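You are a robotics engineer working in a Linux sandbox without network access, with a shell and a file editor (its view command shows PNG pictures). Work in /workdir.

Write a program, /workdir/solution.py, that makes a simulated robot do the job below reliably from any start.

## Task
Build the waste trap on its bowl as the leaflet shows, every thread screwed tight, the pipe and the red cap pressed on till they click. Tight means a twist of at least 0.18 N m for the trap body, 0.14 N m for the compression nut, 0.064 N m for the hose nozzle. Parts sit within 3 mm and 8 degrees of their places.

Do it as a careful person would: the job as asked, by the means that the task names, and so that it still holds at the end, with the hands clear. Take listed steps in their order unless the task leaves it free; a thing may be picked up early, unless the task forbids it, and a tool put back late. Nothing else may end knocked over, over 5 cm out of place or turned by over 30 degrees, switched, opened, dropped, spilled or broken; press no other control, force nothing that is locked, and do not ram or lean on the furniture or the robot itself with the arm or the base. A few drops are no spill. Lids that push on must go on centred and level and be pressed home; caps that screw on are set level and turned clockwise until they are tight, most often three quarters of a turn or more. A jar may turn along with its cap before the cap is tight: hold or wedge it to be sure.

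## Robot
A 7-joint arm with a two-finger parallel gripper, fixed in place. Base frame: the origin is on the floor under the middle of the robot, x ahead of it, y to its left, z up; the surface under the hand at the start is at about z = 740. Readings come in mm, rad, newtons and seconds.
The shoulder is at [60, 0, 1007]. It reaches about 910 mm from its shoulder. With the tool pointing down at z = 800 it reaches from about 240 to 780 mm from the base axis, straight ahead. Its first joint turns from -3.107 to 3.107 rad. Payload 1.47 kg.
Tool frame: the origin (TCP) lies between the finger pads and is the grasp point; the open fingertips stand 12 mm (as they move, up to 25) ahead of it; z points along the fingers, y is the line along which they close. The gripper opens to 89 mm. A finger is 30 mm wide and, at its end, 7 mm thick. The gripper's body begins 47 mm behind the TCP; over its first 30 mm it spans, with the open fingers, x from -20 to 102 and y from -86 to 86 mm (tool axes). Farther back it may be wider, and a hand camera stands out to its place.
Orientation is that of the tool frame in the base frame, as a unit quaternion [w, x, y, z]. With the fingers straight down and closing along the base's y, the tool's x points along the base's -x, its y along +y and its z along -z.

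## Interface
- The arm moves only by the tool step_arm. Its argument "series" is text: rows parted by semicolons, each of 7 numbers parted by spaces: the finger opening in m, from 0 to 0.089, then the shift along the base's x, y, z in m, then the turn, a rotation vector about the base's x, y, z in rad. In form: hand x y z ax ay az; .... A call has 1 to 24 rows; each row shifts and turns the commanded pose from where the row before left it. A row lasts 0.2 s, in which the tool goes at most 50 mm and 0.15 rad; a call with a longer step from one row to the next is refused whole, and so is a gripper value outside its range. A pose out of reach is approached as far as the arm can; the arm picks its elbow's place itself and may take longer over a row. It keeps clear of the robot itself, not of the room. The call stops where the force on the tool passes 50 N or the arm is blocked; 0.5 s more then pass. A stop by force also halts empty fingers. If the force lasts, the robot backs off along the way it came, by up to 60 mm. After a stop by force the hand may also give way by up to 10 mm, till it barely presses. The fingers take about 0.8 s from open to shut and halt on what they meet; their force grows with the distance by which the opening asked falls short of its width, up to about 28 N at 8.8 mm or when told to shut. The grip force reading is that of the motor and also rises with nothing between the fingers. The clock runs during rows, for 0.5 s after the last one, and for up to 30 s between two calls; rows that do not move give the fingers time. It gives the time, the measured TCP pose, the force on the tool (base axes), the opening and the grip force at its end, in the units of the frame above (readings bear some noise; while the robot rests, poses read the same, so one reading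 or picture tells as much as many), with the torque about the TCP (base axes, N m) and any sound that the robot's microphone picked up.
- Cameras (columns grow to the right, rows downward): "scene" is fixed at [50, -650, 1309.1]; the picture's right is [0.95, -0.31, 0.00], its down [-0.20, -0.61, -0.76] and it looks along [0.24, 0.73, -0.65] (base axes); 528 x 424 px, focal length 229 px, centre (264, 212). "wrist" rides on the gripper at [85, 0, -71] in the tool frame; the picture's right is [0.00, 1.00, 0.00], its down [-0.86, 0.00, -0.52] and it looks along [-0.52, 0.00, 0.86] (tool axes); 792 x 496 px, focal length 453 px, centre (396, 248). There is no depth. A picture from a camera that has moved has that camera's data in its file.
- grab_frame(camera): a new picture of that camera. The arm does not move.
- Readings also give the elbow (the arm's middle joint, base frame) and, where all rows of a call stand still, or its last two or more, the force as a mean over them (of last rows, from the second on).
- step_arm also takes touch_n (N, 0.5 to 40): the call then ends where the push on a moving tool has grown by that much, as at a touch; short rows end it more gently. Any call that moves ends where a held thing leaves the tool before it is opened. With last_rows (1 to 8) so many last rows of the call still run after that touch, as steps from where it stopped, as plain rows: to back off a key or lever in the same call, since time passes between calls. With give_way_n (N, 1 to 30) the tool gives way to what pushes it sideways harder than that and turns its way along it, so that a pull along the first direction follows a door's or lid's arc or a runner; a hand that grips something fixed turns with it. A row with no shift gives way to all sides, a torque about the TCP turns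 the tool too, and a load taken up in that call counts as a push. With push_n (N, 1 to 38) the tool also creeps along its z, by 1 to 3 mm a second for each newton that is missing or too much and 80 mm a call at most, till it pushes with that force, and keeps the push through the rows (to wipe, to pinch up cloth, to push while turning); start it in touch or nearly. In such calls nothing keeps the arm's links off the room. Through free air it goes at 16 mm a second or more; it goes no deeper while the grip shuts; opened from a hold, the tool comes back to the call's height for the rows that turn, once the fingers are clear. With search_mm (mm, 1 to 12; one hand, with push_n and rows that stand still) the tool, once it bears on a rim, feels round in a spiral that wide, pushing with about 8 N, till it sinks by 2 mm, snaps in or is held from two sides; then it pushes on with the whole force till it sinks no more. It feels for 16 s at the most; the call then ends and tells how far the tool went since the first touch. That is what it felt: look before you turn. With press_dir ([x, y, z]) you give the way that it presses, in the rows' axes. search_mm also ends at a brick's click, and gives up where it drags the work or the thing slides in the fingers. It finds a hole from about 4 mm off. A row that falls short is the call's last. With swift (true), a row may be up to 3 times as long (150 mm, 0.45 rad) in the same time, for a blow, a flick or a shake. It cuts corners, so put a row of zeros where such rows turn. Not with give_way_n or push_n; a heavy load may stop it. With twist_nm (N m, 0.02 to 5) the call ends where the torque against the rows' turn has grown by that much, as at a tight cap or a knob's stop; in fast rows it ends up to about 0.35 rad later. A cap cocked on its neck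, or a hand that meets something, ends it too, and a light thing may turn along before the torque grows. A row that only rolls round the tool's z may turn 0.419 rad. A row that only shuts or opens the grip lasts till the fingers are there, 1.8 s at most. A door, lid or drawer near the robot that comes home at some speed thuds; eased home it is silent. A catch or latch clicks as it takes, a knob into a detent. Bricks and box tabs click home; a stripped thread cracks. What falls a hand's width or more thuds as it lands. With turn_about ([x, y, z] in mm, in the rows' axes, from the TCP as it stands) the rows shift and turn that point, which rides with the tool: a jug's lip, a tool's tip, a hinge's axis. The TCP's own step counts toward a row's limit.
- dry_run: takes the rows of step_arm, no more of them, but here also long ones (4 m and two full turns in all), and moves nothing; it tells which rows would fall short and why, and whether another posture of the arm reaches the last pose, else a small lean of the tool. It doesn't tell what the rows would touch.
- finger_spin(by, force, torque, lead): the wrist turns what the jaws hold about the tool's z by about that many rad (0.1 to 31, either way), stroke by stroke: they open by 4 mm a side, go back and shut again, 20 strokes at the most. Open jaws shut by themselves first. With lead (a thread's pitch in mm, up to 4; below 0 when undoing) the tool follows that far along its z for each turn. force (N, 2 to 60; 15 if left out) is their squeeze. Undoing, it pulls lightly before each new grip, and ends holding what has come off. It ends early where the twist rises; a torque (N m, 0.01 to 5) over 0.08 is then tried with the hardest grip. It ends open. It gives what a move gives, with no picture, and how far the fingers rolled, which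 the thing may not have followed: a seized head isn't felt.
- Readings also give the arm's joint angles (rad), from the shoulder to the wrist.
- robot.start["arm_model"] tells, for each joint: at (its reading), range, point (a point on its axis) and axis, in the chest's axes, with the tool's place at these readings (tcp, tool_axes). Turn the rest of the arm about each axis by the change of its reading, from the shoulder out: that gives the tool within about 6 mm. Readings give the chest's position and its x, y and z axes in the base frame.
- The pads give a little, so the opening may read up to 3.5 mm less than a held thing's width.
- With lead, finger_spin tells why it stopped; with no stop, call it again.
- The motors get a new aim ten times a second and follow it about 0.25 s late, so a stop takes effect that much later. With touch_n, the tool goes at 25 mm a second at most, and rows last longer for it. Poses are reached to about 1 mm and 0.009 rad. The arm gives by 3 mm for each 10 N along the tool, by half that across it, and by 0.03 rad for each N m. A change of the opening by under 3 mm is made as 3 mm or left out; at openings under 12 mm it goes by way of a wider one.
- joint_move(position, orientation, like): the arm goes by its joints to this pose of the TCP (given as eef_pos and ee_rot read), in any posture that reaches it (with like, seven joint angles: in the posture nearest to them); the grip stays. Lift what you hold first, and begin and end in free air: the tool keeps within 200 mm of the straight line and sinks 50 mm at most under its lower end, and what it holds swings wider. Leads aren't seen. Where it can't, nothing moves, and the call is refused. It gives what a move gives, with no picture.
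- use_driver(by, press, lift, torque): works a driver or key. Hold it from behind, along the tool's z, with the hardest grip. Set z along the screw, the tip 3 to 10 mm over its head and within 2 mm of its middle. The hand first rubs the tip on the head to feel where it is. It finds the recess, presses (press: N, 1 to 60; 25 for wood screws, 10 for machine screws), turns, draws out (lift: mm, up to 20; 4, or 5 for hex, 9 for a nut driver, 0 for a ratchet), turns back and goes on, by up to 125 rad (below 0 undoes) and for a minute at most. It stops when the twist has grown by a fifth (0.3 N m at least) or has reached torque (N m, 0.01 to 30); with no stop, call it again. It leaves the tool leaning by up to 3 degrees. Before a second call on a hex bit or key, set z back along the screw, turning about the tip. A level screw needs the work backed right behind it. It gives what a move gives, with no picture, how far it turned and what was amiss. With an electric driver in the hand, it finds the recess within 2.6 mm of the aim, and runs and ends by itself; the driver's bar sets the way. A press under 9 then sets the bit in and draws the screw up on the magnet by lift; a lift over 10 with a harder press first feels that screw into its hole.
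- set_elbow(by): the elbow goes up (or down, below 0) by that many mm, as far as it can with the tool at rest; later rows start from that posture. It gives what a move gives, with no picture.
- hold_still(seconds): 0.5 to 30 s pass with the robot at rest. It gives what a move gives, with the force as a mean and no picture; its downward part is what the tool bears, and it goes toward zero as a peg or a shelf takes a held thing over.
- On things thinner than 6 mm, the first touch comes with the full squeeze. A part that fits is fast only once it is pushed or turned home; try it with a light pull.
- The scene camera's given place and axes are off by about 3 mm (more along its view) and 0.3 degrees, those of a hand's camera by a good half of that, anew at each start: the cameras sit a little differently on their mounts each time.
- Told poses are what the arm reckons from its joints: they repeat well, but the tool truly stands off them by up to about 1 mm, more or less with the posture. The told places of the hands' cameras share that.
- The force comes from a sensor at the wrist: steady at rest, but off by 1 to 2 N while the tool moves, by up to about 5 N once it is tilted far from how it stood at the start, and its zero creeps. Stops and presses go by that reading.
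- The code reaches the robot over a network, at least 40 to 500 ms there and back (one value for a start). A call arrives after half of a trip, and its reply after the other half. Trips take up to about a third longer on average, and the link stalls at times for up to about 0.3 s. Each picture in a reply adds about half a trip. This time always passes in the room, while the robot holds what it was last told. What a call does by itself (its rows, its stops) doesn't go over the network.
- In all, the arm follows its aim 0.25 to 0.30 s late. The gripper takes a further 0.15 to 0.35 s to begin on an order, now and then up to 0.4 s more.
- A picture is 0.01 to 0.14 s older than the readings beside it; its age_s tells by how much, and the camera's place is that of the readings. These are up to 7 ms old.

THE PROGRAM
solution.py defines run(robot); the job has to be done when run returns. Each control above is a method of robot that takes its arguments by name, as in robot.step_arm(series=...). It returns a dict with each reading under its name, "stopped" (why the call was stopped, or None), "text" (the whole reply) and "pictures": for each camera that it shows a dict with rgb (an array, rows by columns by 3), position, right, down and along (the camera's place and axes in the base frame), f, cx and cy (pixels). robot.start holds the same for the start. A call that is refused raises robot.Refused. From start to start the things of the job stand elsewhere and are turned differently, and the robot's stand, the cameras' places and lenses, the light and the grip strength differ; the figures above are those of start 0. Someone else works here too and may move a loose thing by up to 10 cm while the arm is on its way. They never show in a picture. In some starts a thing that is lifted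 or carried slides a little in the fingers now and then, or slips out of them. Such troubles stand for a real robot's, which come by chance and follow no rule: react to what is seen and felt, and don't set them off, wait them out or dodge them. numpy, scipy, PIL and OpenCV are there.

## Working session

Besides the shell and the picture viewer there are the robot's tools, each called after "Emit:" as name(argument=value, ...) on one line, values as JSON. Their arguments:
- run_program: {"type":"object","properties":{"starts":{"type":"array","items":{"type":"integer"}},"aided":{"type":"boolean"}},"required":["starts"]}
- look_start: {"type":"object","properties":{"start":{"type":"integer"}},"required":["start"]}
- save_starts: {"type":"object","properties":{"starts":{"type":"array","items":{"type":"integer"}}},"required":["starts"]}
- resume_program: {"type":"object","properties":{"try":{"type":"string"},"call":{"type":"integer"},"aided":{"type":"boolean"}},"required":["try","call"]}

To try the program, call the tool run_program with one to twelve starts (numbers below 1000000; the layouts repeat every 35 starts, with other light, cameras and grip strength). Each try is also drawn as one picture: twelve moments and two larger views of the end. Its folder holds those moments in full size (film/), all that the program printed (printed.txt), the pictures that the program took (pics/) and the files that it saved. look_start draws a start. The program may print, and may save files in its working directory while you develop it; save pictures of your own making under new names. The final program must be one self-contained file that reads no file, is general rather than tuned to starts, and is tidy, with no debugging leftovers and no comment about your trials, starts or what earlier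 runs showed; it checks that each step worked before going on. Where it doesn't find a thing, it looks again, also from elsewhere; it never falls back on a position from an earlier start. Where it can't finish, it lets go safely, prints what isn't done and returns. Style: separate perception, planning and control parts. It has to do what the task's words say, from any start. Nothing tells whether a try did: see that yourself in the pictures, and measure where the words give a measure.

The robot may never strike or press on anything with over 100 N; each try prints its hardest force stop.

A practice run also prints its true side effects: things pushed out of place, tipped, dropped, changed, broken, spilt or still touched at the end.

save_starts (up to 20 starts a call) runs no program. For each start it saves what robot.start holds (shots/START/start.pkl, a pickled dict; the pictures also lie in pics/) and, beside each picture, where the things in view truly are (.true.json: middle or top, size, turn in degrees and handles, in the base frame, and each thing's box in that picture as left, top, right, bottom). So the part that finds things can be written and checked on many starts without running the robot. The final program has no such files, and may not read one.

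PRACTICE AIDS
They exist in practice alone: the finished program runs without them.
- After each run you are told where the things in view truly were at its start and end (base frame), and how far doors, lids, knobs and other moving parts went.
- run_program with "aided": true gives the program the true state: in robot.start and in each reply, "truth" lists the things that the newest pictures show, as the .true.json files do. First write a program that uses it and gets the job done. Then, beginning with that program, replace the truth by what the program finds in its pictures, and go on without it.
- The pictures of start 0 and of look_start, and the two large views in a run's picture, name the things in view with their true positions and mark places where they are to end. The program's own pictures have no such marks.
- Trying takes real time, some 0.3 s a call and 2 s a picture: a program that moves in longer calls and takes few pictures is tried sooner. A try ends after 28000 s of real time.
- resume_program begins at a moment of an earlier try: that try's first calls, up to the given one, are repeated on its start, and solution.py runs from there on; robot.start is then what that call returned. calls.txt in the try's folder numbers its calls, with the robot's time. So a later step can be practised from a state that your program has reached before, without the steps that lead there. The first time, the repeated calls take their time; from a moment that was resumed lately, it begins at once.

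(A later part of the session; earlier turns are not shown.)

```bash
cd /workdir && cat dev/src/40_plan*
```

```text
@dataclass
class Grasp:
    part: Part
    hold: Pose          # the part in the tool frame
    width: float        # the opening at which the pads meet it
    opening: float      # the opening to come and go with

    @property
    def by_wall(self):
        return self.part.by_wall(self.width)

    def tool(self, pose):
        return pose @ self.hold.inverse()


@dataclass
class Transfer:
    grasp: Grasp
    rest: Pose = None   # where the part is set down on the table; None if it goes onto the trap


def lowest_corner(R, offsets, width):
    """The height of the fingers' lowest corner over the point that they hold, which lies at offsets from their tips."""
    return -offsets @ R[2] - 15 * abs(R[2, 0]) - (width / 2 + 11) * abs(R[2, 1])


def between_pads(offsets, points, margin):
    """How many of some points lie between the pads, for each offset of their origin from the fingertips."""
    x, _, z = np.moveaxis(offsets[:, None] + points, -1, 0)
    return np.sum((np.abs(x) < 15 + margin) & (z < margin) & (z > -34), 1)


def pinches(part, pose, outward, tilts=None, aslant=True):
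    """Ways to grip a rigid part across its axis: tool poses, widths and costs.

    With tilts, the part is to be set down on the table at one of them; without, it is to go onto the trap.
    The hand is then to stand upright, unless it may be aslant.
    """
    across = np.cross(UP, pose.axis if abs(pose.axis[2]) < 0.99 else outward)
    across = unit(across - pose.axis * (across @ pose.axis))
    frames = np.column_stack([np.cross(across, pose.axis), across, pose.axis]) @ yawed(deg(np.arange(0, 360, 15)))
    drums, floor = part.shape.pieces[0].drums, pose.apply(part.shape.cloud(6))[:, 2].min()
    widest, slants = drums[:, 0].max(), deg(np.arange(-70, 71, 10) if aslant else [0])
    drums = drums[drums[:, 2] - drums[:, 1] > 9] if tilts else drums[drums[:, 0] == part.grip[0]]
    offsets = np.array(list(itertools.product(np.arange(-12, 12.1, 1.5), [0], -np.arange(1.5, 25, 1.5))))
    found = []
    for (radius, low, high), tilt, slant in itertools.product(drums, tilts or [0], slants):
        held, lying, count = pitched(slant - tilt) @ DOWN, abs(np.sin(tilt)) > 0.5, (high - low) // 25 + 1
        wider = np.array([[side * np.sqrt(r ** 2 - radius ** 2), 0, z] for r, a, b in part.shape.pieces[0].drums if r > radius + 0.3
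                          for side in (-1, 0, 1) for z in np.linspace(a, b, 6)]).reshape(-1, 3)
        turns = frames @ held
        turns = turns[(turns[:, 2, 2] < -0.3) & (np.abs(turns[:, 2, 1]) < 0.55)]
        turns = turns[np.abs(turns[:, :, 1] @ pose.R[:, 0]) > 0.9] if part.keyed and lying else turns
        for site in low + (high - low) * (np.arange(count) + 0.5) / count:
            contact = between_pads(offsets, np.outer(np.arange(low + 0.5, high) - site, held[2]), -0.7)
            free = between_pads(offsets, (wider - site * UP) @ held, 1.5) == 0
            costs = np.where(free & (contact >= 6), 0.06 * np.maximum(14 - contact, 0), np.inf) + slant ** 2 * (1 if tilts else 2)
            costs += 0.01 * np.abs(offsets[:, 0]) + 0.004 * np.abs(offsets[:, 2] + 9) + 0.004 * abs(site - part.shape.height / 2)
            if tilts:
                under = widest if lying else part.shape.height - site if tilt else site
                drop = np.maximum(-under - lowest_corner(pitched(slant) @ DOWN, offsets, 0), 0)
                costs += np.where(drop < (0.4 * MOST_DROP if lying else MOST_DROP), 0.05 * drop, np.inf) + 0.01 * (widest - radius)
            centre = pose.p + site * pose.axis
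            for R in turns:
                clear = centre[2] + lowest_corner(R, offsets, 2 * radius) > floor + 1.4
                left = np.where(clear, costs + angle_between(R[:, 2], -UP) ** 2, np.inf)
                for _ in range(5):
                    if np.isfinite(left.min()):
                        offset = offsets[left.argmin()]
                        found.append((centre - R @ (offset + fingertip(2 * radius) * UP), R, 2 * radius, left.min()))
                        left[np.linalg.norm(offsets - offset, axis=1) < 4] = np.inf
    p, R, widths, costs = map(np.array, zip(*found)) if found else np.zeros((4, 0))
    return Pose(p, R), widths, costs


def level_pinches(centre, across, width, banks=(0,)):
    """Ways to grip something with the fingers side by side, or banked to one side, and the hand at any slant."""
    across = unit(across * [1, 1, 0])
    frame = np.column_stack([np.cross(across, UP), across, UP])
    banks, slants, flips, depths = (a.ravel() for a in np.meshgrid(banks, deg(np.arange(-60, 61, 10)), (0, np.pi), (-4, 2, 8)))
    turns = frame @ turn(np.outer(banks, X)) @ pitched(slants) @ DOWN @ yawed(flips)
    tools = Pose(centre - turns[:, :, 2] * (fingertip(width) - depths)[:, None], turns)
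    return tools, np.full(len(tools), width), slants ** 2 + banks ** 2 - 0.03 * depths


def fetching_pinches(part, pose):
    """Yields ways to grip a lying part that serve only to fetch it nearer: by its two ends, or by its side branch."""
    if part.shape.height < 75:
        yield level_pinches(pose.p + pose.axis * part.shape.height / 2, pose.axis, part.shape.height)
    if part.keyed:
        piece = part.shape.pieces[-1]
        (radius, low, high), branch = max(piece.drums, key=lambda drum: drum[0]), pose @ piece.frame
        yield level_pinches(branch.p + branch.axis * (low + high) / 2, np.cross(UP, branch.axis), 2 * radius,
                            deg(np.arange(-30, 31, 10)))


def all_round(pose, tools):
    """Tool poses given in a ring's frame, repeated at every turn about its axis."""
    return Pose.stack([pose @ Pose(R=yawed(yaw)) @ tool for tool in tools for yaw in deg(np.arange(0, 360, 15))])


def ring_grips(part, pose):
    """Ways to take a ring: by its wall with one finger inside it, or across if it is stiff enough while on its peg."""
    if part.grip and on_peg(pose):
        width = 2 * part.grip[0]
        tools = all_round(pose, [Pose((part.grip[1] + fingertip(width)) * UP, DOWN)])
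        return tools, np.full(len(tools), width), np.zeros(len(tools))
    inner, outer = part.wall
    chord = np.sqrt(inner ** 2 - 15 ** 2)       # where the inner pad's corners meet the wall
    width, tools, costs = outer - chord, [], []
    ways = [(part.lean, BOSS + 0.6)] if on_peg(pose) else itertools.product(deg([0, 11, 22]), (0.6, 1.6, 2.6))
    for lean, height in ways:
        R = turn(-lean * X) @ DOWN
        tip = np.array([0, chord + 0.4, height]) - R @ [0, 0.85 - width / 2, fingertip(width)]
        tools += [Pose(tip, R), Pose(tip, R @ yawed(np.pi))]
        costs.append(0.5 * lean + 0.3 * height)
    tools = all_round(pose, tools)
    return tools, np.full(len(tools), width), np.repeat(costs, len(tools) // len(costs))


def on_peg(pose):
    return abs(pose.p[2] - TABLE - PEG) < 2.5 and pose.tilt < deg(8)


def resting_turn(grasp, tilts):
    """The rotation of a held part, but for its yaw, that has its axis at one of some tilts and the hand most upright."""
    hold = grasp.hold
    R = pitched(min(wrap(np.array(tilts) + np.arctan2(hold.axis[0], -hold.axis[2])), key=abs)) @ DOWN @ hold.R
    return swing(R[:, 2], UP) @ R if grasp.part.ring else R


class Relief:
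    """The heights of things on a grid over the table, each widened by two cells."""

    CELL, COUNT = 9.0, 280

    def __init__(self, things):
        heights = np.full((self.COUNT, self.COUNT), TABLE)
        for shape, pose in things:
            points = pose.apply(shape.cloud(6))
            np.maximum.at(heights, self.cells(points), points[:, 2])
        self.heights = ndimage.maximum_filter(heights, 5)

    def cells(self, points):
        return tuple(np.moveaxis(np.clip(points[..., :2] / self.CELL + self.COUNT / 2, 0, self.COUNT - 1).astype(int), -1, 0))

    def under(self, points):
        return self.heights[self.cells(points)]


MOST_DROP = 10.0        # how far over the table a part may be let go when the fingers reach lower than it
WALL_SQUEEZE = 5.5      # how much narrower than a ring's wall the fingers are told to shut
WALL_SLACK = 5.5        # how much wider than a ring's wall the fingers come
SLACKS = (14, 4), (8, 1)    # how much wider than a rigid part they come, and the room they need then
STANDOFF = 50.0         # how far from a grasp the hand stops to look
HOVER = 22.0            # how far over the trap a part waits while both are measured
HEADROOM = 20.0         # how far over other things a part is carried


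class Planner:
    """Chooses views, routes, grasps and resting places that the arm can reach without touching anything."""

    def __init__(self, chain, world):
        self.chain, self.world = chain, world
        self.failed = []        # tool poses from which a grip went wrong
        self.overrun = deg(5)   # how far past the yaw at which it was set on the trap body comes tight

    def outward(self, point):
        return heading(bearing(point - self.chain.shoulder))

    # ---- reach and clearance

    def reach(self, tools, then=()):
        """Postures for tool poses and what each costs; infinite where they, or the poses that follow, fail."""
        q, reached = self.chain.solve(tools)
        points = self.chain.forward(q)[1]
        room = self.arm_room(q)
        for later in then:
            later_q, later_reached = self.chain.solve(later, q, rounds=12)
            reached, room = reached & later_reached, np.minimum(room, self.arm_room(later_q))
        for failed in self.failed:
            reached &= (np.linalg.norm(tools.p - failed.p, axis=1) > 70) | (np.einsum('nij,ij->n', tools.R, failed.R) < 2.85)
        strain = 0.02 * q[:, 6] ** 2 + 0.1 * q[:, 4] ** 2 + 0.5 * np.maximum(0.3 - np.abs(q[:, 5]), 0)
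        strain += 5 * np.maximum(self.chain.stretch(points) - 0.95, 0) + 0.01 * np.maximum(25 - room, 0)
        return q, np.where(reached & (np.abs(q[:, 6]) < 2.75) & (room > 0), strain, np.inf)

    def arm_room(self, q):
        """The room round the forearm and the wrist, whose housing stands out along the sixth axis."""
        _, joints, axes = self.chain.forward(q)
        shares = np.linspace(0, 1, 6)[:, None]
        lines = [(joints[:, 3], joints[:, 4]), (joints[:, 4], joints[:, 6]), (joints[:, 4] - 40 * axes[:, 5], joints[:, 4] + 40 * axes[:, 5])]
        points = np.concatenate([a[:, None] * (1 - shares) + b[:, None] * shares for a, b in lines], 1)
        return np.minimum(clearance(points, self.world.obstacles(), 120.0) - 78, points[..., 2].min(1) - TABLE - 68)

    def hand_room(self, tools, opening, but=None, extra=()):
        """The room round the hand: to the table and the slabs under it, and to all else."""
        world, things = self.world, self.world.obstacles(but) + list(extra)
        digits, palm = tools.apply(fingers(round(opening)).cloud(6)), tools.apply(PALM.cloud(14))
        below = [np.minimum(clearance(points, world.slabs(), 15.0), points[..., 2].min(1) - TABLE) for points in (digits, palm)]
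        return np.minimum(below[0], below[1] - 8), np.minimum(clearance(digits, things, 25.0), clearance(palm, things, 30.0) - 5)

    # ---- routes

    @staticmethod
    def bulk(opening, grasp):
        """Points all over the hand and what it holds, in the tool frame."""
        load = [grasp.hold.apply(grasp.part.shape.cloud(8))] if grasp else []
        return np.vstack([fingers(round(opening)).cloud(10), PALM.cloud(20), *load])

    def raised(self, q, height, opening, grasp, back=0.0):
        """A posture over the given one with everything above a height, drawn in as far as reach demands."""
        tool = self.chain.forward(q)[0][0].backed(back)
        rise = max(height - tool.apply(self.bulk(opening, grasp))[:, 2].min(), 0)
        if rise + back < 3:
            return q
        options = tool.shifted(rise * UP - np.outer([0, 30, -40, 60, -80, 100, 150], self.outward(tool.p)))
        postures, reached = self.chain.solve(options, q)
        return postures[reached.argmax()] if reached.any() else None

    def legs(self, start, goal):
        """Postures that split a joint move till the tool neither sags nor strays far from the straight line."""
        points = self.chain.forward(np.linspace(start, goal, 9))[0].p
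        sag = points[[0, -1], 2].min() - points[:, 2].min()
        if sag < 25 and np.linalg.norm(points - np.linspace(points[0], points[-1], 9), axis=1).max() < 120:
            return [goal]
        return self.legs(start, (start + goal) / 2) + self.legs((start + goal) / 2, goal)

    def route(self, start, goal, opening, grasp):
        """Postures that lead from one posture to another over everything on the table, or None."""
        def routes():
            if flat_distance(*self.chain.forward([start, goal])[0].p) < 45:
                yield [goal]
            for extra, back in itertools.product((0, 60, 120, 200, 280), (0, 80)):
                vias = [self.raised(q, self.world.top() + 30 + extra, opening, grasp, back) for q in (start, goal)]
                if all(via is not None for via in vias):
                    yield [via for via, q in zip(vias, (start, goal)) if via is not q] + [goal]

        for route in routes():
            ends = list(zip([start] + route, route))
            postures = np.concatenate([np.linspace(a, b, 4 + int(np.abs(b - a).max() / 0.06)) for a, b in ends])
            path = self.chain.forward(postures)[0]
            room = np.minimum(*self.hand_room(path, opening))
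            if grasp:
                load = (path @ grasp.hold).apply(grasp.part.shape.cloud(8))
                room = np.minimum(room, clearance(load, self.world.obstacles() + self.world.slabs()))
            arm_room = self.arm_room(postures)
            if room.min() > min(6, room[0] - 2, room[-1] - 2) and arm_room.min() > min(-10, arm_room[0] - 5):
                return [posture for a, b in ends for posture in self.legs(a, b)]
        return None

    def low_way(self, start, start_q, goal, goal_q, grasp):
        """Tool poses that carry a part low over everything, well inside the table's edges and past the pipe's bore, or None."""
        world, part = self.world, grasp.part
        count = 3 + int(max(flat_distance(start.p, goal.p) / 20, np.abs(goal_q - start_q).max() / 0.08))
        seeds, steps = np.linspace(start_q, goal_q, count), np.arange(count)
        turns = np.concatenate([[start.R], self.chain.forward(seeds[1:-1])[0].R, [goal.R]])
        middle, shares = grasp.hold.apply(part.shape.middle), steps[:, None] / (count - 1)
        a, b = start.apply(middle), goal.apply(middle)
        relief, bulk = Relief(world.obstacles(part) + world.slabs()), self.bulk(grasp.width, grasp)
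        best, least = None, np.inf
        for bow in (0, 0.6, -0.6, 1.4, -1.4):
            track = a + shares * (b - a) + bow * shares * (1 - shares) * np.cross(UP, b - a)
            points = Pose(track - turns @ middle, turns).apply(bulk)
            needs = track[:, 2] + np.max(relief.under(points) + HEADROOM - points[..., 2], 1)
            needs[[0, -1]] = np.maximum(needs[[0, -1]], (a[2], b[2]))
            track[:, 2] = np.max(needs - 35 * np.maximum(np.abs(steps[:, None] - steps) - 1, 0), 1)
            tools = Pose(track - turns @ middle, turns)
            risks = (track[:, 2] - TABLE + 20) * (1 + 4 * np.exp(-np.maximum(inside_by(world.outline, track), -100) / 80))
            risks += 3000 * (part in (SPOUT, PLUG)) * (flat_distance(track, world.stand.p) < 45)
            risk = risks[1:] @ np.linalg.norm(np.diff(track, axis=0), axis=1)
            q = self.chain.follow(tools[1:], start_q) if risk < least else None
            if q is not None and self.arm_room(q).min() > -10 and np.abs(q[-1] - goal_q).max() < 1.3:
                best, least = [*tools, goal], risk
        return best

    # ---- views

    @staticmethod
    def camera_poses(target, rays, ups, distance, aside=0.0):
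        """Tool poses from which the camera sees the target along rays, a little over the picture's middle and so far aside."""
        right = unit(np.cross(rays, ups))
        axes = np.stack([right, np.cross(rays, right), rays], -1) @ pitched(aside) @ turn(deg(-6) * X)
        return Pose(target - distance * rays, axes) @ CAMERA.inverse()

    def sweep(self, again):
        """Views of the whole table: outward on the way there, inward on the way back."""
        views = []
        for angles, radius, slant, distance in ((range(-45, 106, 25), 690, 19, 560), (range(90, -31, -40), 390, -12, 470)):
            for out in heading(deg(np.array(angles) + 12 * again)):
                target = self.chain.shoulder * [1, 1, 0] + (radius + 40 * again) * out + TABLE * UP
                ray = np.sin(deg(slant)) * out - np.cos(deg(slant)) * UP
                views.append(self.camera_poses(target, ray, out, distance))
        return Pose.stack(views)

    def views(self, target, distance, but=None, laden=False):
        """Two postures from which a point shows from well apart. A laden hand looks past its load, to the left and the right."""
        world, out = self.world, self.outward(target)
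        rays = np.array([np.sin(slant) * heading(bearing(out) + angle) - np.cos(slant) * UP
                         for slant in deg([12, 24, 36]) for angle in deg(np.arange(0, 360, 30))])
        rays = np.tile(rays, (3, 1))
        ups = np.repeat(heading(bearing(out) + deg([0, 70, -70])), len(rays) // 3, 0)
        eyes, around, hidden = target - distance * rays, target + 30 * heading(deg([0, 90, 180, 270])), 0
        for point in (target, *around):
            for shape, pose in world.covers(but):
                beyond = point + (point - eyes) * (point[2] - TABLE - 4) / (eyes[:, 2:] - point[2])
                if flat_distance(pose.p, target) > 5:
                    hidden += shape.hides(pose.local(beyond), pose.local(eyes))
        options = []
        for aside in deg([-25, 25] if laden else [0]):
            tools = self.camera_poses(target, rays, ups, distance, aside)
            q, cost = self.reach(tools)
            cost += np.where(self.hand_room(tools, 89)[1] > 15, 0.15 * hidden, np.inf) + 0.3 * angle_between(tools.axis, -UP) ** 2
            options.append((tools, q, cost))
        first, second = options[0], options[-1]
        pairs = first[2][:, None] + second[2] + 2 * np.maximum(deg(42) - angle_between(rays[:, None], rays), 0)
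        best = np.unravel_index(pairs.argmin(), pairs.shape)
        return [(tools[k], q[k]) for (tools, q, _), k in zip((first, second), best)] if np.isfinite(pairs.min()) else []

    # ---- grasps

    def sound_grasps(self, part, pose, tools, widths, slack, margin):
        """For each tool pose, what gripping the part there costs; infinite if it can't be done."""
        cost = self.reach(tools.backed(STANDOFF), (tools, tools.shifted(40 * UP)))[1]
        for width in np.unique(widths):
            for opening, back, own in ((width, 0, -0.3), (width + slack, 0, 1.5), (width + slack, 18, 1.5),
                                       (width + slack, STANDOFF, 4)):
                some = np.flatnonzero((widths == width) & np.isfinite(cost))
                if not len(some):
                    break
                at = tools[some].backed(back)
                points = at.apply(np.vstack([fingers(round(opening + 1)).cloud(6), PALM.cloud(14)]))
                if part.ring and on_peg(pose):
                    good = clearance(points, self.world.covers(part), 10.0) > margin
                elif part.ring:
                    below, beside = self.hand_room(at, opening, part)
                    good = (below > -1) & (beside > -0.5)
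                    cost[some] += 0.05 * (np.maximum(8 - beside, 0) + np.maximum(4 - below, 0))
                else:
                    good = clearance(points, [(part.shape, pose)], 5.0) > own
                    below, beside = self.hand_room(at[good], opening, part)
                    good[good] = (below > 1.2) & (beside > margin)
                cost[some[~good]] = np.inf
        return cost

    def grasps(self, part, pose, tools, widths, costs):
        """Yields sound grasps out of those given, the cheap ones and those with more room first."""
        order = np.argsort(costs)
        for slack, margin in [(WALL_SLACK, 1.5)] if part.by_wall(widths.max(initial=0)) else SLACKS:
            seen = set()
            for first in range(0, len(order), 100):
                some = np.array([k for k in order[first:first + 100] if tools.R[k].round(2).tobytes() not in seen])
                if not len(some):
                    continue
                total = costs[some] + self.sound_grasps(part, pose, tools[some], widths[some], slack, margin)
                for k in some[np.argsort(total)][:np.isfinite(total).sum()]:
                    if tools.R[k].round(2).tobytes() not in seen:
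                        seen.add(tools.R[k].round(2).tobytes())
                        yield Grasp(part, tools[k].inverse() @ pose, widths[k], widths[k] + slack)

    def over_seat(self, grasp):
        """The best pose in which to set a held part on the trap, at its seat's height, or None.

        The camera has to have the trap in view. The pipe may go in at another yaw, since it can be turned afterwards.
        """
        part, seat = grasp.part, self.world.seat(grasp.part)
        _, down, along = CAMERA.local(grasp.hold.apply(-(HOVER + 10) * UP))
        if abs(down) > 0.5 * along:
            return None
        yaws = np.array([part.lead_in + self.overrun]) if part is TRAP else deg(np.arange(-180, 180, 15))
        poses = seat @ Pose(np.zeros((len(yaws), 3)), yawed(yaws))
        tools = grasp.tool(poses)
        cost = self.reach(tools.shifted((part.mouth + HOVER) * UP), [tools])[1]
        room = self.hand_room(tools.shifted((part.mouth + 7 if part.ring else 3 * part.clicks) * UP), grasp.opening, part)[1]
        cost += np.where(room > (-10 if grasp.by_wall else 0.5), 0.03 * np.maximum(10 - room, 0), np.inf)
        cost += (0.2 * (yaws != 0) + 0.05 * np.abs(yaws)) * part.keyed
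        return poses[cost.argmin()] if np.isfinite(cost.min()) else None

    def from_above(self, part, opening, pose, height, roll=0.0, across=None):
        """The best tool pose straight over a part on the trap, with the fingertips at a height over its foot, or None.

        It leaves room to turn the part clockwise by a roll, and has the fingers across a direction if it can.
        """
        tools = Pose(np.tile(pose.p + (height + fingertip(opening)) * UP, (24, 1)), yawed(deg(np.arange(0, 360, 15))) @ DOWN)
        own = [(Shape(*part.shape.pieces[1:]), pose)] if part.keyed else []
        room = np.minimum(self.hand_room(tools, opening, part, own)[1], 12)
        q, cost = self.reach(tools.backed(STANDOFF), [tools])
        cost += 0.05 * (room.max() - room) + np.where(np.abs(q[:, 6] + roll) < 2.75, 0, np.inf)
        cost += 0 if across is None else 0.5 * (tools.R[:, :, 0] @ across) ** 2
        for share in (1 / 3, 2 / 3, 1):
            cost += 0.1 * (12 - clearance(Pose(tools.p, yawed(-share * roll) @ tools.R).apply(PALM.cloud(14)), self.world.leaflet, 12.0))
        return tools[cost.argmin()] if np.isfinite(cost.min()) else None

    def above_floor(self, grasp, pose):
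        """A part's pose, raised as far as the fingers need to stay off the table."""
        below = self.hand_room(Pose.stack([grasp.tool(pose)]), grasp.opening, grasp.part)[0][0]
        return pose if grasp.part.ring else pose.shifted(max(1.2 - below, 0) * UP)

    def free_roll(self, tool, q, grasp, limit):
        """The range of the last joint over which the hand can turn without touching anything."""
        rolls = np.linspace(-limit, limit, 59)
        tools = Pose(np.tile(tool.p - grasp.part.thread * UP, (len(rolls), 1)), yawed(q[6] - rolls) @ tool.R)
        palms = tools.apply(PALM.cloud(14))
        barred = rolls[clearance(palms, self.world.obstacles(grasp.part)) < 12]
        return max([-limit, *barred[barred < q[6]] + 0.1]), min([limit, *barred[barred > q[6]] - 0.1])

    def spots(self, part, origin):
        """Level places within easy reach; first those that are roomy, far from the table's edges and near an origin."""
        world = self.world
        radii, angles = (a.ravel() for a in np.meshgrid(np.arange(380, 641, 20), deg(np.arange(-70, 131, 2))))
        points = self.chain.shoulder * [1, 1, 0] + radii[:, None] * heading(angles)
        points[:, 2] = world.floor(points)
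        level = np.minimum(inside_by(world.outline, points) - 25, world.from_slab_edges(points))
        room = clearance(points[:, None] + np.outer([10, 40, 80], UP), world.obstacles(part), 200.0)
        need = np.minimum(part.shape.radius + 15, 45)
        merit = np.minimum(room, 120) + np.minimum(level, part.shape.radius + 30) - 0.25 * np.abs(radii - 510)
        merit += 0.3 * (np.minimum(inside_by(world.outline, points), 180) + np.minimum(flat_distance(points, world.stand.p), 230))
        merit -= 0.06 * (flat_distance(points, world.stand.p) + flat_distance(points, origin))
        merit = np.where((level > need - 10) & (room > need), merit, -np.inf)
        found = []
        while np.isfinite(merit.max()) and len(found) < 12:
            found.append(points[merit.argmax()])
            merit[flat_distance(points, found[-1]) < 40] = -np.inf
        return np.array(found).reshape(-1, 3)

    def resting_place(self, grasp, R, spots):
        """The best pose in which to set a held part down, at some yaw of a rotation, or None."""
        world, shape = self.world, grasp.part.shape
        R = yawed(deg(np.arange(0, 360, 20))) @ R
        ranks, R = np.repeat(np.arange(len(spots)), len(R)), np.tile(R, (len(spots), 1, 1))
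        poses = Pose(spots[ranks] - (R @ shape.middle) * [1, 1, 0] - np.min(R[:, 2] @ shape.cloud(8).T, 1)[:, None] * UP, R)
        points = poses.apply(shape.cloud(8))
        feet = points[:, points[0, :, 2] < points[0, :, 2].min() + SLAB + 1] if len(points) else points
        good = np.all((world.floor(feet) == spots[ranks, 2:]) & (world.from_slab_edges(feet) > 4), 1)
        good &= clearance(points, world.obstacles(grasp.part), 10.0) > 8
        if not good.any():
            return None
        poses, tools = poses[good], grasp.tool(poses[good])
        cost = self.reach(tools.shifted(30 * UP), (tools, tools.backed(STANDOFF)))[1]
        cost += 0.03 * ranks[good] + 0.6 * np.sum(poses.axis * self.outward(poses.p), 1)
        for k in np.argsort(cost)[:np.isfinite(cost).sum()]:
            drop = max(world.floor(poses.p[k]) - tools[k].apply(fingers(round(grasp.opening)).cloud(6))[:, 2].min(), 0)
            below, beside = self.hand_room(tools[[k]].shifted(drop * UP), grasp.opening, grasp.part)
            if beside > 8 and below > -1 and drop < MOST_DROP + 1:
                return poses[k]
        return None

    def approachable(self, grasp, pose, start):
        """Whether a route leads from a posture to the standoff of a grasp."""
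        q = self.chain.solve(Pose.stack([grasp.tool(pose).backed(STANDOFF)]))[0][0]
        return self.route(start, q, grasp.opening, None) is not None

    def transfer(self, part, pose, start):
        """What to do next with a loose part: onto the trap if that can be done, else a step toward it. None if neither."""
        spots = self.spots(part, pose.p)
        for grasp, R in self.moves(part, pose):
            end = self.over_seat(grasp) if R is None else self.resting_place(grasp, R, spots)
            if end is not None and self.approachable(grasp, pose, start):
                return Transfer(grasp, None if R is None else end)
        return None

    def moves(self, part, pose):
        """Yields grasps, each with the rotation in which to set the part down, or None to take it to the trap.

        The best is to take it there with the hand upright, if need be after standing it up. Then come taking it
        there aslant, laying it on its side, and merely fetching it nearer.
        """
        def moved(tilts, aslant):
            ways = ring_grips(part, pose) if part.ring else pinches(part, pose, self.outward(pose.p), tilts, aslant)
            for grasp in itertools.islice(self.grasps(part, pose, *ways), 40):
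                yield grasp, tilts and resting_turn(grasp, tilts)

        if part is not INLET:
            yield from moved(None, False)
            yield from moved([0], True)
        if part.aslant:
            yield from moved(None, True)
        if not part.ring:
            yield from moved([part.laid, -part.laid], True)
            yield from moved([np.pi], True) if pose.axis[2] < -0.9 else ()
            for ways in fetching_pinches(part, pose) if abs(pose.axis[2]) < 0.3 else ():
                yield from ((grasp, pose.R) for grasp in self.grasps(part, pose, *ways))
```

```bash
cd /workdir && cat dev/src/50_control*
```

```text
# ======================================================================================
# Control
# ======================================================================================

class Setback(Exception):
    """A step didn't work out, and things have to be looked at anew."""


class Arm:
    """The robot's controls, in terms of poses. It keeps both the pose last asked for (aim) and the one measured."""

    def __init__(self, robot):
        self.robot, self.clicks = robot, 0
        self.read(robot.start)
        self.aim, self.opening = self.pose, self.width

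    def read(self, reply):
        w, *vector = reply['ee_rot']
        self.pose = Pose(reply['eef_pos'], Rotation.from_quat([*vector, w]).as_matrix())
        self.q, self.width, self.squeeze = np.array(reply['joint angles']), reply['grip_width'], reply['finger_force']
        self.force, self.torque = np.array(reply.get('mean force', reply['force'])), np.array(reply['wrist_torque'])

    def call(self, control, **arguments):
        try:
            reply = getattr(self.robot, control)(**arguments)
        except self.robot.Refused as refusal:
            self.aim = self.pose
            raise Setback(f'a move was refused ({refusal})') from None
        heard = ' '.join(line for line in reply['text'].splitlines() if line.startswith('heard'))
        self.clicks += 'snap' in heard or 'click' in heard
        if 'eef_pos' in reply:
            self.read(reply)
        return reply

    def follow(self, poses, **options):
        """Goes through poses, a row for each. Gives why it was stopped, or None."""
        for first in range(0, len(poses), 24):
            rows, start = [], self.aim
            for pose in poses[first:first + 24]:
                shift, twist = np.round(pose.p - self.aim.p, 1), np.round(turn_vector(pose.R @ self.aim.R.T), 3)
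                rows.append(' '.join(f'{x:.4f}' for x in (self.opening / 1000, *shift / 1000, *twist)))
                self.aim = Pose(self.aim.p + shift, turn(twist) @ self.aim.R)
            reply = self.call('step_arm', series='; '.join(rows), **options)
            stop = reply['stopped'] or ('out of reach' if 'out of reach' in reply['text'] else None)
            if stop:
                way, on_line = unit(self.aim.p - start.p), "on the row's line" in reply['text']
                self.aim = Pose(start.p + way * (way @ (self.pose.p - start.p)), self.aim.R) if on_line else self.pose
                return stop
        return None

    def trace(self, goals, stride, **options):
        """Goes straight from one pose to the next, at most so many mm a row."""
        poses = [self.aim]
        for goal in goals:
            last = poses[-1]
            shift, twist = goal.p - last.p, turn_vector(goal.R @ last.R.T)
            count = int(max(np.linalg.norm(shift) / stride, np.linalg.norm(twist) / 0.1)) + 1
            poses += [Pose(last.p + share * shift, turn(share * twist) @ last.R) for share in np.arange(1, count + 1) / count]
        return self.follow(poses[1:], **options)

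    def glide(self, goal, stride=25.0, **options):
        return self.trace([goal], stride, **options)

    def shift(self, by, stride=25.0, **options):
        return self.glide(self.aim.shifted(by), stride, **options)

    @property
    def empty(self):
        return self.width < 1.2 or self.squeeze < 4

    def rest(self, rows=2):
        self.follow([self.aim] * rows)
        return self.force

    def set_opening(self, opening):
        if abs(opening - self.opening) > 0.1:
            self.opening = np.clip(opening, 0, 89)
            self.rest(1)

    def go_by_joints(self, tool, q):
        *vector, w = Rotation.from_matrix(tool.R).as_quat()
        stop = self.call('joint_move', position=tool.p.tolist(), orientation=[w, *vector], like=q.tolist())['stopped']
        self.aim = self.pose if stop else tool
        return stop

    def spin(self, angle, twist, pitch):
        """Screws on with the hardest grip, and ends open. Gives whether the twist came up to the one asked for."""
        reply = self.call('finger_spin', by=angle, force=60, torque=twist, lead=pitch)
        self.aim, self.opening = self.pose, self.width
        return 'rose to the torque' in reply['text']

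    def frame(self):
        return self.call('grab_frame', camera='wrist')['pictures']['wrist']


class Hand:
    """What the arm does with things: carrying, gripping, setting down, screwing and pressing."""

    ROLL_LIMIT = 2.9        # of the last joint
    BRISK = 0.145           # how far the hand turns in a row where a thread runs free
    LAST_TURN = 1.3         # the roll that is kept in hand for tightening
    REGRIP = 9.0            # how much wider than a part the fingers open between two strokes

    def __init__(self, arm, planner):
        self.arm, self.planner, self.world = arm, planner, planner.world
        self.grasp = None

    @property
    def held(self):
        """The pose of the part in the hand."""
        return self.arm.pose @ self.grasp.hold

    @property
    def upright(self):
        return angle_between(self.arm.pose.axis, -UP) < deg(6)

    # ---- moving

    def travel(self, tool, q=None):
        """Goes to a tool pose by a way that is clear of everything."""
        q = self.planner.chain.solve(Pose.stack([tool]))[0][0] if q is None else q
        if not (self.grasp and self.carry(tool, q)):
            self.go_over(tool, q)

    def carry(self, tool, q):
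        """Carries the held part low and slowly, so that it has not far to fall. False if that doesn't get it there."""
        arm = self.arm
        way = self.planner.low_way(arm.aim, arm.q, tool, q, self.grasp)
        if way is None:
            return False
        stop = arm.trace(way, 40, touch_n=8)
        self.check_hold()
        if stop:
            nearest = np.argmin([np.linalg.norm(pose.p - arm.pose.p) for pose in way])
            arm.glide(way[max(nearest - 1, 0)], 8)
        return not stop

    def go_over(self, tool, q):
        """Goes by the joints, high over everything."""
        arm, planner = self.arm, self.planner
        route = planner.route(arm.q, q, arm.opening, self.grasp)
        if route is None:
            raise Setback('there is no clear way')
        for posture in route:
            stop = arm.go_by_joints(tool if posture is route[-1] else planner.chain.forward(posture)[0][0], posture)
            self.check_hold()
            if stop:
                raise Setback(f'the arm was stopped on its way ({stop})')

    def picture(self, past_load=False):
        self.arm.rest(1)
        self.check_hold()
        load = joined((self.grasp.part.shape, self.grasp.hold)) if past_load and self.grasp else None
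        return Picture(self.arm.frame(), self.world.lens, self.arm.pose, self.arm.width, load)

    def withdraw(self, by=STANDOFF):
        self.arm.glide(self.arm.aim.backed(min(by, 12)), 4)
        if by > 12:
            self.arm.glide(self.arm.aim.backed(by - 12))

    def back_off(self):
        """Gets the hand, and what it holds, away from whatever is close to it."""
        arm, grasp = self.arm, self.grasp
        below, beside = self.planner.hand_room(Pose.stack([arm.pose]), arm.width)
        if grasp and clearance(self.held.apply(grasp.part.shape.cloud(8)), self.world.tower()) < 5:
            arm.shift((grasp.part.mouth + 10) * UP, 4, touch_n=20)
        elif not grasp and (below < 12 or beside < 20):
            self.withdraw(40)

    # ---- gripping

    def holds(self, grasp):
        return not self.arm.empty and grasp.width - 4 < self.arm.width < grasp.width + 2.5

    def check_hold(self):
        arm, grasp = self.arm, self.grasp
        if grasp is None or self.holds(grasp):
            return
        arm.rest(4)
        if arm.empty:
            self.world.left[grasp.part], self.grasp = self.held, None
            raise Setback('it has left the fingers')
        if not self.holds(grasp):
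            grasp.width, grasp.opening = arm.width + 1, max(grasp.opening, arm.width + 9)
            raise Setback('it has shifted in the fingers')

    def squeeze(self, grasp):
        self.arm.set_opening(grasp.width - WALL_SQUEEZE if grasp.part.ring else 0)
        return self.holds(grasp)

    def feel(self, goal, stride, force, expected):
        """Goes toward a goal till something is felt. A touch well short of where it is expected may be noise, and is tried again."""
        arm, way = self.arm, unit(goal.p - self.arm.aim.p)
        for _ in range(4):
            start = arm.pose.p
            felt = arm.glide(goal, stride, touch_n=force)
            if not felt or (expected.p - arm.pose.p) @ way < 1.5 or (arm.pose.p - start) @ way < 1:
                break
        return felt

    def close_on(self, grasp, pose):
        """Goes in from the standoff and shuts the fingers on a part. Inside a soft ring, a finger feels for the floor."""
        arm, tool, wall = self.arm, grasp.tool(pose), grasp.by_wall
        near, past = (tool.shifted(8 * pose.axis), tool.shifted(-3.5 * pose.axis)) if wall else (tool.backed(10), tool)
        felt = arm.glide(near, 5, touch_n=6) or self.feel(past, 0.8 if wall else 2, 1.5 if wall else 4, tool)
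        if felt and (tool.p - arm.pose.p) @ tool.axis > 2.8 or not self.squeeze(grasp):
            arm.set_opening(grasp.opening)
            self.withdraw()
            self.planner.failed.append(tool.backed(STANDOFF))
            raise Setback('the fingers missed it')
        self.grasp = Grasp(grasp.part, grasp.hold if wall and felt else arm.pose.inverse() @ pose, grasp.width, grasp.opening)

    def lift(self):
        """Draws the part off its peg, if it is on one, and up."""
        arm, part, pose = self.arm, self.grasp.part, self.held
        self.world.loose.pop(part, None)
        self.world.perched.pop(part, None)
        if not arm.shift(30 * pose.axis if part is INLET and pose.tilt < deg(20) else 15 * UP, 4):
            arm.shift(10 * UP)
        self.check_hold()

    def let_go(self):
        """Opens and withdraws. A soft ring may cling to the finger inside it; then it is gripped again."""
        arm, grasp = self.arm, self.grasp
        if grasp is None:
            return
        self.world.left[grasp.part], self.grasp = self.held, None
        arm.set_opening(grasp.width + 12 if grasp.by_wall else grasp.opening)
        if grasp.by_wall:
            self.withdraw(14)
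            self.grasp = grasp if self.squeeze(grasp) else None
        self.withdraw(STANDOFF - 25 * grasp.part.ring)

    def set_down(self, rest):
        """Lowers the held part onto the table till it, or a finger, touches, and lets go."""
        part = self.grasp.part
        self.touch_down(self.grasp.tool(rest).shifted(MOST_DROP * UP), 2, MOST_DROP + 12)
        self.let_go()
        if self.grasp is None:
            self.world.loose[part] = rest

    # ---- pressing

    def press(self, force, floor, till_click=False):
        """Pushes straight down in small steps, up to a force or till the TCP is down at a height, and eases off.

        The arm yields aslant under a load, so each step leads against that, and gives way to any push from the side.
        Gives the greatest force.
        """
        arm = self.arm
        zero, start, clicks = arm.rest(), arm.aim, arm.clicks
        slant, most = self.planner.chain.yielding(arm.q), 0.0
        for _ in range(70):
            load = arm.force - zero
            most = max(most, load[2])
            if load[2] > force or arm.pose.p[2] < floor or (till_click and arm.clicks > clicks):
                break
            step = 0.25 * load * [1, 1, 0] - np.clip(0.45 * (force - load[2]), 0.7, 2.0) * (slant if load[2] > 1 else UP)
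            righted = turn(0.5 * turn_vector(start.R @ arm.pose.R.T) * (load[2] > 5))
            if arm.follow([Pose(arm.aim.p + step, righted @ arm.aim.R)]):
                break
        if most > 5:
            arm.glide(Pose(arm.pose.p, start.R), 5)
        return most

    def touch_down(self, tool, force, reach):
        """Comes down on a tool pose, and past it by a reach. Gives how far over the pose something was felt, or None."""
        arm = self.arm
        arm.glide(tool.shifted(5 * UP), 3, touch_n=force + 2)
        felt = self.feel(tool.shifted(-reach * UP), 1, force, tool)
        self.check_hold()
        return arm.pose.p[2] - tool.p[2] if felt else None

    # ---- screwing

    def turn_by(self, angle, stride, axis, lead, **options):
        """Turns the hand about an upright axis, clockwise from above, and sinks by the lead (mm for each rad)."""
        count = int(abs(angle) / stride - 1e-6) + 1
        start, roll = self.arm.aim, self.arm.q[6]
        poses = [start.turned(yawed(-a), axis).shifted(-lead * a * UP) for a in angle * np.arange(1, count + 1) / count]
        stop = self.arm.follow(poses, **options)
        return self.arm.q[6] - roll, stop

    def regrip(self, axis, roll):
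        """Opens, brings the last joint to a roll, and grips again with the TCP on the axis."""
        arm, grasp, held = self.arm, self.grasp, self.held
        arm.set_opening(grasp.width + self.REGRIP)
        arm.glide(Pose([*axis[:2], arm.pose.p[2]], swing(arm.aim.axis, -UP) @ arm.aim.R))
        self.turn_by(roll - arm.q[6], 0.4, arm.aim.p, 0)
        arm.set_opening(0)
        grasp.hold = arm.pose.inverse() @ held
        self.check_hold()

    def screw(self, free):
        """Screws the held part on: briskly for an angle that is known to be free, then with care. Gives whether it came tight."""
        arm, part = self.arm, self.grasp.part
        axis, lead = self.held.p, part.thread / THREAD_ANGLE
        low, high = self.planner.free_roll(arm.pose, arm.q, self.grasp, self.ROLL_LIMIT)
        while free > 0.1:
            if arm.q[6] > high - 0.45:
                self.regrip(axis, low)
            done, stop = self.turn_by(min(free, high - arm.q[6]), self.BRISK, axis, lead, twist_nm=part.firm)
            free = 0 if stop else free - max(done, 0.1)
        for _ in range(20):
            if arm.q[6] > high - self.LAST_TURN:
                self.regrip(axis, (low + high - self.LAST_TURN) / 2)
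            if self.tighten(part):
                return True
        return False

    def tighten(self, part):
        """Turns a part on a little, and firmly home if it is then tight. Gives whether it is.

        The firm twist is tried in short turns, since the stand may slip round before it is reached.
        """
        spin = functools.partial(self.arm.spin, pitch=2 * np.pi * part.thread / THREAD_ANGLE)
        if not spin(0.6, 1.15 * part.twist):
            return False
        spin(0.25, part.firm)
        return spin(0.25, part.firm) or spin(0.15, 1.15 * part.twist)

    def unscrew(self):
        """Undoes the held part, stroke by stroke, till it comes away at a light pull."""
        arm, part = self.arm, self.grasp.part
        axis, lead = self.held.p, part.thread / THREAD_ANGLE
        low, high = self.planner.free_roll(arm.pose, arm.q, self.grasp, self.ROLL_LIMIT)
        for angle in (THREAD_ANGLE + 0.8, np.pi, np.pi):
            while angle > 0.1:
                if arm.q[6] < low + 0.45:
                    self.regrip(axis, high)
                angle += min(self.turn_by(-min(angle, arm.q[6] - low), self.BRISK, axis, lead)[0], -0.1)
            start = arm.aim
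            if not arm.shift(6 * UP, 1, touch_n=4):
                return self.lift()
            arm.glide(start, 2)
        raise Setback('it does not come undone')
```

```bash
cd /workdir && cat dev/src/60_job*
```

```text
# ======================================================================================
# The job
# ======================================================================================

class Scout:
    """Takes the camera to things, and keeps the world up to date with what it shows."""

    MOST_SURVEYS = 8
    NEAR, FAR = 250, 430        # distances to look from

    def __init__(self, hand):
        self.hand, self.arm, self.planner, self.world = hand, hand.arm, hand.planner, hand.world
        self.surveys = 0

    def survey(self):
        """Looks the whole table over."""
        if self.surveys == self.MOST_SURVEYS:
            raise Setback('it is nowhere on the table')
        world, pictures, tools = self.world, [], self.planner.sweep(self.surveys % 2)
        self.surveys += 1
        self.arm.set_opening(89)
        for tool, q, reached in zip(tools, *self.planner.chain.solve(tools)):
            if reached:
                if pictures or world.stand is None:
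                    self.arm.go_by_joints(tool, q)
                else:
                    self.hand.travel(tool, q)
                pictures.append(self.hand.picture())
        if not world.read_layout(pictures, self.arm.width):
            raise Setback("the bowl's stand is not to be seen")
        world.read_parts(pictures, [part for part in PARTS if part not in world.built])

    def look_at(self, target, distance, but=None):
        """Two pictures of a point, from well apart."""
        pictures = []
        for tool, q in self.planner.views(target, distance, but, self.hand.grasp is not None):
            self.hand.travel(tool, q)
            pictures.append(self.hand.picture(past_load=True))
        return pictures

    def find_stand(self):
        """Finds the stand after it has been moved."""
        for distance in (370, 430, 490):
            pictures = self.look_at(self.world.stand.p + 40 * UP, distance)
            if pictures and self.world.read_stand(pictures):
                return
        raise Setback("the bowl's stand is not to be seen")

    def locate(self, part):
        """Finds a part from close by: on the trap if it left the hand there, else on the table."""
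        world = self.world
        if part not in world.perched and part in world.left and flat_distance(world.left[part].p, world.seat(part).p) < 45:
            world.perched[part] = Pose(world.home(part).p, yawed(world.left[part].yaw - world.stand.yaw))
        pose = self.inspect(part) if part in world.perched else None
        return self.find_loose(part) if pose is None else pose

    def find_loose(self, part):
        """Looks for a part where it was, then round there, then all over the table."""
        world, distance, surveys = self.world, self.NEAR, self.surveys
        self.arm.set_opening(89)
        target = self.last_place(part)
        for _ in range(8):
            if target is None:
                if self.surveys > surveys + 1:
                    break
                self.survey()
                target, distance = self.last_place(part) if part in world.loose else None, self.NEAR
                continue
            pictures = self.look_at(target, distance, part)
            if world.stand_has_moved(pictures):
                self.find_stand()
            world.read_parts(pictures, world.moved_parts(pictures, part))
            sighting = search(part, pictures, world)
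            if sighting:
                world.loose[part] = sighting.pose
                if distance == self.NEAR and flat_distance(self.last_place(part), target) < 60:
                    world.left.pop(part, None)
                    return sighting.pose
                target, distance = self.last_place(part), self.NEAR
            else:
                world.loose.pop(part, None)
                target, distance = (target if distance == self.NEAR else None), self.FAR
        raise Setback('it is not to be seen')

    def last_place(self, part):
        if part in self.world.loose:
            return self.world.loose[part].apply(part.shape.middle)
        if part in self.world.left:
            return np.array([*self.world.left[part].apply(part.shape.middle)[:2], TABLE + 2 * SLAB])
        return None

    def confirm(self, part):
        """Looks at a part once more from the standoff."""
        pose = self.world.recheck(part, self.hand.picture())
        if pose is None:
            raise Setback('it is no longer where it was')
        return pose

    def measure_hold(self, picture):
        grasp = self.hand.grasp
        grasp.hold = read_hold(grasp.part, grasp.hold, self.arm.pose, picture)

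    def inspect(self, part):
        """The pose of the part that was put on the trap, or None if it isn't there."""
        world = self.world
        self.arm.set_opening(89)
        for _ in range(2):
            pictures = self.look_at(world.seat(part).apply(part.shape.middle), 210, part)
            if pictures and world.track_stand(pictures, [(part.shape, world.stand @ world.perched[part])]):
                world.read_yaws(pictures)
                sighting = world.read_on_trap(part, (world.stand @ world.perched.pop(part)).yaw, pictures)
                if sighting:
                    world.perched[part] = world.stand.inverse() @ sighting.pose
                return sighting and sighting.pose
            self.find_stand()
        raise Setback('the trap could not be measured')

    def sight_trap(self, part):
        """Measures the trap, with a part on it, from where the hand is."""
        picture = self.hand.picture()
        if not self.world.track_stand([picture], [(part.shape, self.world.stand @ self.world.perched[part])]):
            raise Setback('the trap has been moved')
        return picture


class Job:
    """Builds the trap, part by part."""

    TRIES = 10              # for each part
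    CLICK_FORCE = 46.0      # a push fit goes home under less than this
    THUMB_FORCE = 12.0      # to press down what has no click to pass

    def __init__(self, robot):
        self.arm, self.world = Arm(robot), World()
        self.planner = Planner(Chain(robot.start), self.world)
        self.hand = Hand(self.arm, self.planner)
        self.scout = Scout(self.hand)
        self.clicks = 0         # how many clicks had been heard when the part at hand was picked up

    def run(self):
        for part in PARTS:
            if not self.fit(part):
                break
        self.stand_clear()
        left = [part.name for part in PARTS if part not in self.world.built]
        print('Not done: ' + ', '.join(left) + '.' if left else 'The trap is built.')

    def fit(self, part):
        """Gets a part home. After a setback it goes on from how things then stand."""
        self.planner.failed.clear()
        for _ in range(self.TRIES):
            try:
                self.bring(part)
                self.finish(part)
                return True
            except Setback as setback:
                print(f'{part.name}: {setback}')
                self.recover()
        return False

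    def recover(self):
        """Backs off, and sets down what the hand still holds."""
        hand, planner = self.hand, self.planner
        if self.world.stand is None:
            return
        try:
            if hand.grasp and hand.grasp.part in self.world.perched:
                hand.let_go()
            hand.back_off()
            if hand.grasp:
                part, pose = hand.grasp.part, hand.held
                turns = [resting_turn(hand.grasp, tilts) for tilts in ([0], [part.laid, -part.laid], [np.pi])][part is INLET:]
                rests = (planner.resting_place(hand.grasp, R, planner.spots(part, pose.p)) for R in [*turns, pose.R])
                rest = next((rest for rest in rests if rest is not None), None)
                if rest is not None:
                    self.put_down(rest)
        except Setback as setback:
            print(setback)

    def stand_clear(self):
        """Leaves the hand empty and well over everything."""
        arm, hand = self.arm, self.hand
        if self.world.stand is None:
            return
        try:
            if hand.grasp:
                hand.touch_down(arm.aim.shifted(-10 * UP), 3, arm.pose.p[2] - TABLE)
                hand.let_go()
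            q = self.planner.raised(arm.q, self.world.top() + 80, arm.opening, None)
            if q is not None:
                hand.go_over(self.planner.chain.forward(q)[0][0], q)
        except Setback as setback:
            print(setback)

    # ---- from the table to the trap

    def bring(self, part):
        """Gets a part onto the trap, after turning it or fetching it nearer if need be."""
        for _ in range(4):
            if self.hand.grasp:
                return self.set_on()
            pose = self.scout.locate(part)
            if self.world.entered(part, pose):
                self.world.loose.pop(part, None)
                self.world.perched[part] = self.world.stand.inverse() @ pose
                return
            self.world.loose[part] = pose
            transfer = self.planner.transfer(part, pose, self.arm.q)
            if transfer is None:
                self.planner.failed.clear()
                raise Setback('there is no way to grip it')
            self.pick(transfer.grasp)
            if transfer.rest is not None:
                self.put_down(transfer.rest)
        raise Setback('it does not come to lie as it should')

    def pick(self, grasp):
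        part, hand = grasp.part, self.hand
        self.arm.set_opening(grasp.opening)
        hand.travel(grasp.tool(self.world.loose[part]).backed(STANDOFF))
        hand.close_on(grasp, self.planner.above_floor(grasp, self.scout.confirm(part)))
        hand.lift()
        self.clicks = self.arm.clicks
        self.scout.measure_hold(hand.picture())

    def put_down(self, rest):
        hand = self.hand
        hand.travel(hand.grasp.tool(rest).shifted(30 * UP))
        self.scout.measure_hold(hand.picture())
        hand.set_down(rest)

    def hover(self):
        """Holds the part over its seat, and measures both. Gives the pose that it would have on the seat."""
        hand, world, grasp = self.hand, self.world, self.hand.grasp
        part = grasp.part
        for _ in range(5):
            pose = self.planner.over_seat(grasp)
            if pose is None:
                raise Setback('the trap is out of reach in this grasp')
            hand.travel(grasp.tool(pose).shifted((part.mouth + HOVER) * UP))
            picture, pose = hand.picture(), world.stand.inverse() @ pose
            self.scout.measure_hold(picture)
            held = hand.held
            if not world.track_stand([picture], [(part.shape, held)]):
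                self.scout.find_stand()
            elif flat_distance(held.p, (world.stand @ pose).p) < 5 and held.tilt < deg(5):
                return world.stand @ pose
        raise Setback('the trap could not be measured')

    def lower(self, seat):
        """Lowers the held part onto the trap. Gives whether it has met the trap as it should."""
        hand, grasp, part = self.hand, self.hand.grasp, self.hand.grasp.part
        if part.clicks or part.aslant and not hand.upright:
            tool = grasp.tool(seat.shifted((4 if part is INLET else max(part.thread - 2, 0)) * UP))
            entry = grasp.tool(seat.shifted(part.mouth * UP))
            if hand.touch_down(entry, 3, entry.p[2] - tool.p[2]) is not None:
                hand.press(15 if part is INLET else 6, tool.p[2] + 2)
            return self.world.entered(part, hand.held) and not self.world.stand_has_moved([hand.picture()])
        entry = seat.shifted(part.mouth * UP)
        if grasp.by_wall:
            entry = entry.turned(turn(deg(4) * unit(np.cross(grasp.tool(entry).p - entry.p, UP))), entry.p)
        over = hand.touch_down(grasp.tool(entry), 1.5 if part.ring else 3, 7)
        return over is not None and over < (3 if part.ring else 1.5)

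    def set_on(self):
        """Puts the held part on the trap, as far as this grasp takes it."""
        arm, hand, world, part = self.arm, self.hand, self.world, self.hand.grasp.part
        for _ in range(3):
            seat, height = self.hover(), arm.aim.p[2]
            if self.lower(seat):
                pose = world.stand.inverse() @ hand.held
                if part.ring:
                    hand.let_go()
                if not (part.ring and hand.grasp):
                    world.perched[part] = pose
                    return
            arm.shift((height - arm.aim.p[2]) * UP, 4)
        raise Setback('it does not go on')

    # ---- home

    def finish(self, part):
        """Takes the part that sits on the trap home, and checks the result."""
        world = self.world
        (self.screw_home if part.thread else self.press_home)(part)
        world.perched[part] = world.home(part)
        seen = self.scout.inspect(part)
        if seen is None:
            raise Setback('it is not on the trap')
        miss = world.seat(part).inverse() @ seen
        if np.linalg.norm(miss.p) > 2.5 or miss.tilt > deg(6):
            raise Setback('it does not sit as it should')
        if part.keyed and abs(miss.yaw - part.lead_in) > deg(4.5 if part.thread else 7):
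            if part.thread:
                self.planner.overrun -= np.clip(miss.yaw - part.lead_in, -deg(6), deg(6)) / 2
                self.regrasp(part)
                self.hand.unscrew()
            raise Setback('it does not face as it should')
        del world.perched[part]
        world.built[part] = world.home(part) @ Pose(R=yawed(miss.yaw * part.keyed))

    def regrasp(self, part, roll=0.0):
        """Takes the part that sits on the trap from straight above, with room for a roll."""
        arm, hand, world, (radius, height) = self.arm, self.hand, self.world, part.grip
        hand.let_go()
        opening, pose = 2 * radius + Hand.REGRIP, Pose(world.perched[part].p, yawed(world.perched[part].yaw))
        tool = self.planner.from_above(part, opening, world.stand @ pose, height, roll)
        if tool is None:
            raise Setback('the trap is out of reach')
        arm.set_opening(opening)
        hand.travel(tool.backed(STANDOFF))
        grasp = Grasp(part, tool.inverse() @ world.stand @ pose, 2 * radius, opening)
        picture = self.scout.sight_trap(part)
        seen = refine(part.shape, world.stand @ pose, [picture], SEATED, (7, 5, 3, 2, 1.5))[0]
        hand.close_on(grasp, Pose(seen.p, yawed(seen.yaw if part.keyed else (world.stand @ pose).yaw)))

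    def screw_home(self, part):
        """Screws a part tight. One that has only just been set on has all its thread to go; else its height tells."""
        arm, hand, world = self.arm, self.hand, self.world
        height = min(world.perched[part].p[2] - world.home(part).p[2], part.thread)
        free = THREAD_ANGLE - 0.45 if hand.grasp else THREAD_ANGLE * max(height - 1.5, 0) / part.thread
        if hand.grasp is None or not hand.upright:
            self.regrasp(part)
        hand.press(3, arm.pose.p[2] - 4)
        if not hand.screw(free):
            raise Setback('it did not come tight')
        hand.let_go()

    def face(self, part):
        """Turns a part that sits loosely on the trap to its mark. It springs back a little when it is let go."""
        hand, world = self.hand, self.world
        for _ in range(4):
            seen = self.scout.inspect(part)
            if seen is None or not world.entered(part, seen):
                raise Setback('it is not on the trap')
            roll = wrap(seen.yaw - world.seat(part).yaw)
            if abs(roll) < deg(2):
                return
            self.regrasp(part, roll)
            hand.turn_by(wrap(hand.held.yaw - world.seat(part).yaw) + np.sign(roll) * deg(1.5), 0.1, hand.held.p, 0, twist_nm=0.5)
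            world.perched[part] = world.stand.inverse() @ hand.held
            hand.let_go()
        if abs(roll) > deg(5):
            raise Setback('it does not turn')

    def press_home(self, part):
        """Presses a part down: a push fit till it clicks, and a ring till it lies flat."""
        arm = self.arm
        self.hand.let_go()
        if part.keyed and arm.clicks == self.clicks:
            self.face(part)
        if part.clicks:
            wanted = self.CLICK_FORCE if arm.clicks == self.clicks else self.THUMB_FORCE
            force, _ = self.thumb(part, wanted)
            if arm.clicks == self.clicks and force < wanted - 2:
                raise Setback('it did not click')
        elif not any(self.thumb(part, self.THUMB_FORCE, across)[1] < 2
                     for across in heading(bearing(arm.pose.R[:, 1]) + deg([0, 90, 45, 135]))):
            raise Setback('it does not go down')

    def thumb(self, part, force, across=None):
        """Presses the part on the trap down with the fingertips, unless it is felt to lie flat already.

        Gives the force, and how far over its seat it then is.
        """
        arm, hand, world = self.arm, self.hand, self.world
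        planned, (opening, height) = world.seat(part), part.thumb
        tool = self.planner.from_above(part, opening, planned, height, across=across)
        if tool is None:
            raise Setback('the trap is out of reach')
        arm.set_opening(opening)
        hand.travel(tool.backed(30))
        self.scout.sight_trap(part)
        tool = tool.shifted(world.seat(part).p - planned.p)
        over = hand.touch_down(tool, 2, 6)
        if over is None or part.clicks and over > 0.6 * part.mouth:
            raise Setback('the fingers did not meet it where they should')
        force = hand.press(force, tool.p[2] - 10, till_click=part.clicks) if part.clicks or over > 1 else 0
        over = arm.pose.p[2] - tool.p[2]
        hand.withdraw(30)
        return force, over


def run(robot):
    Job(robot).run()
```

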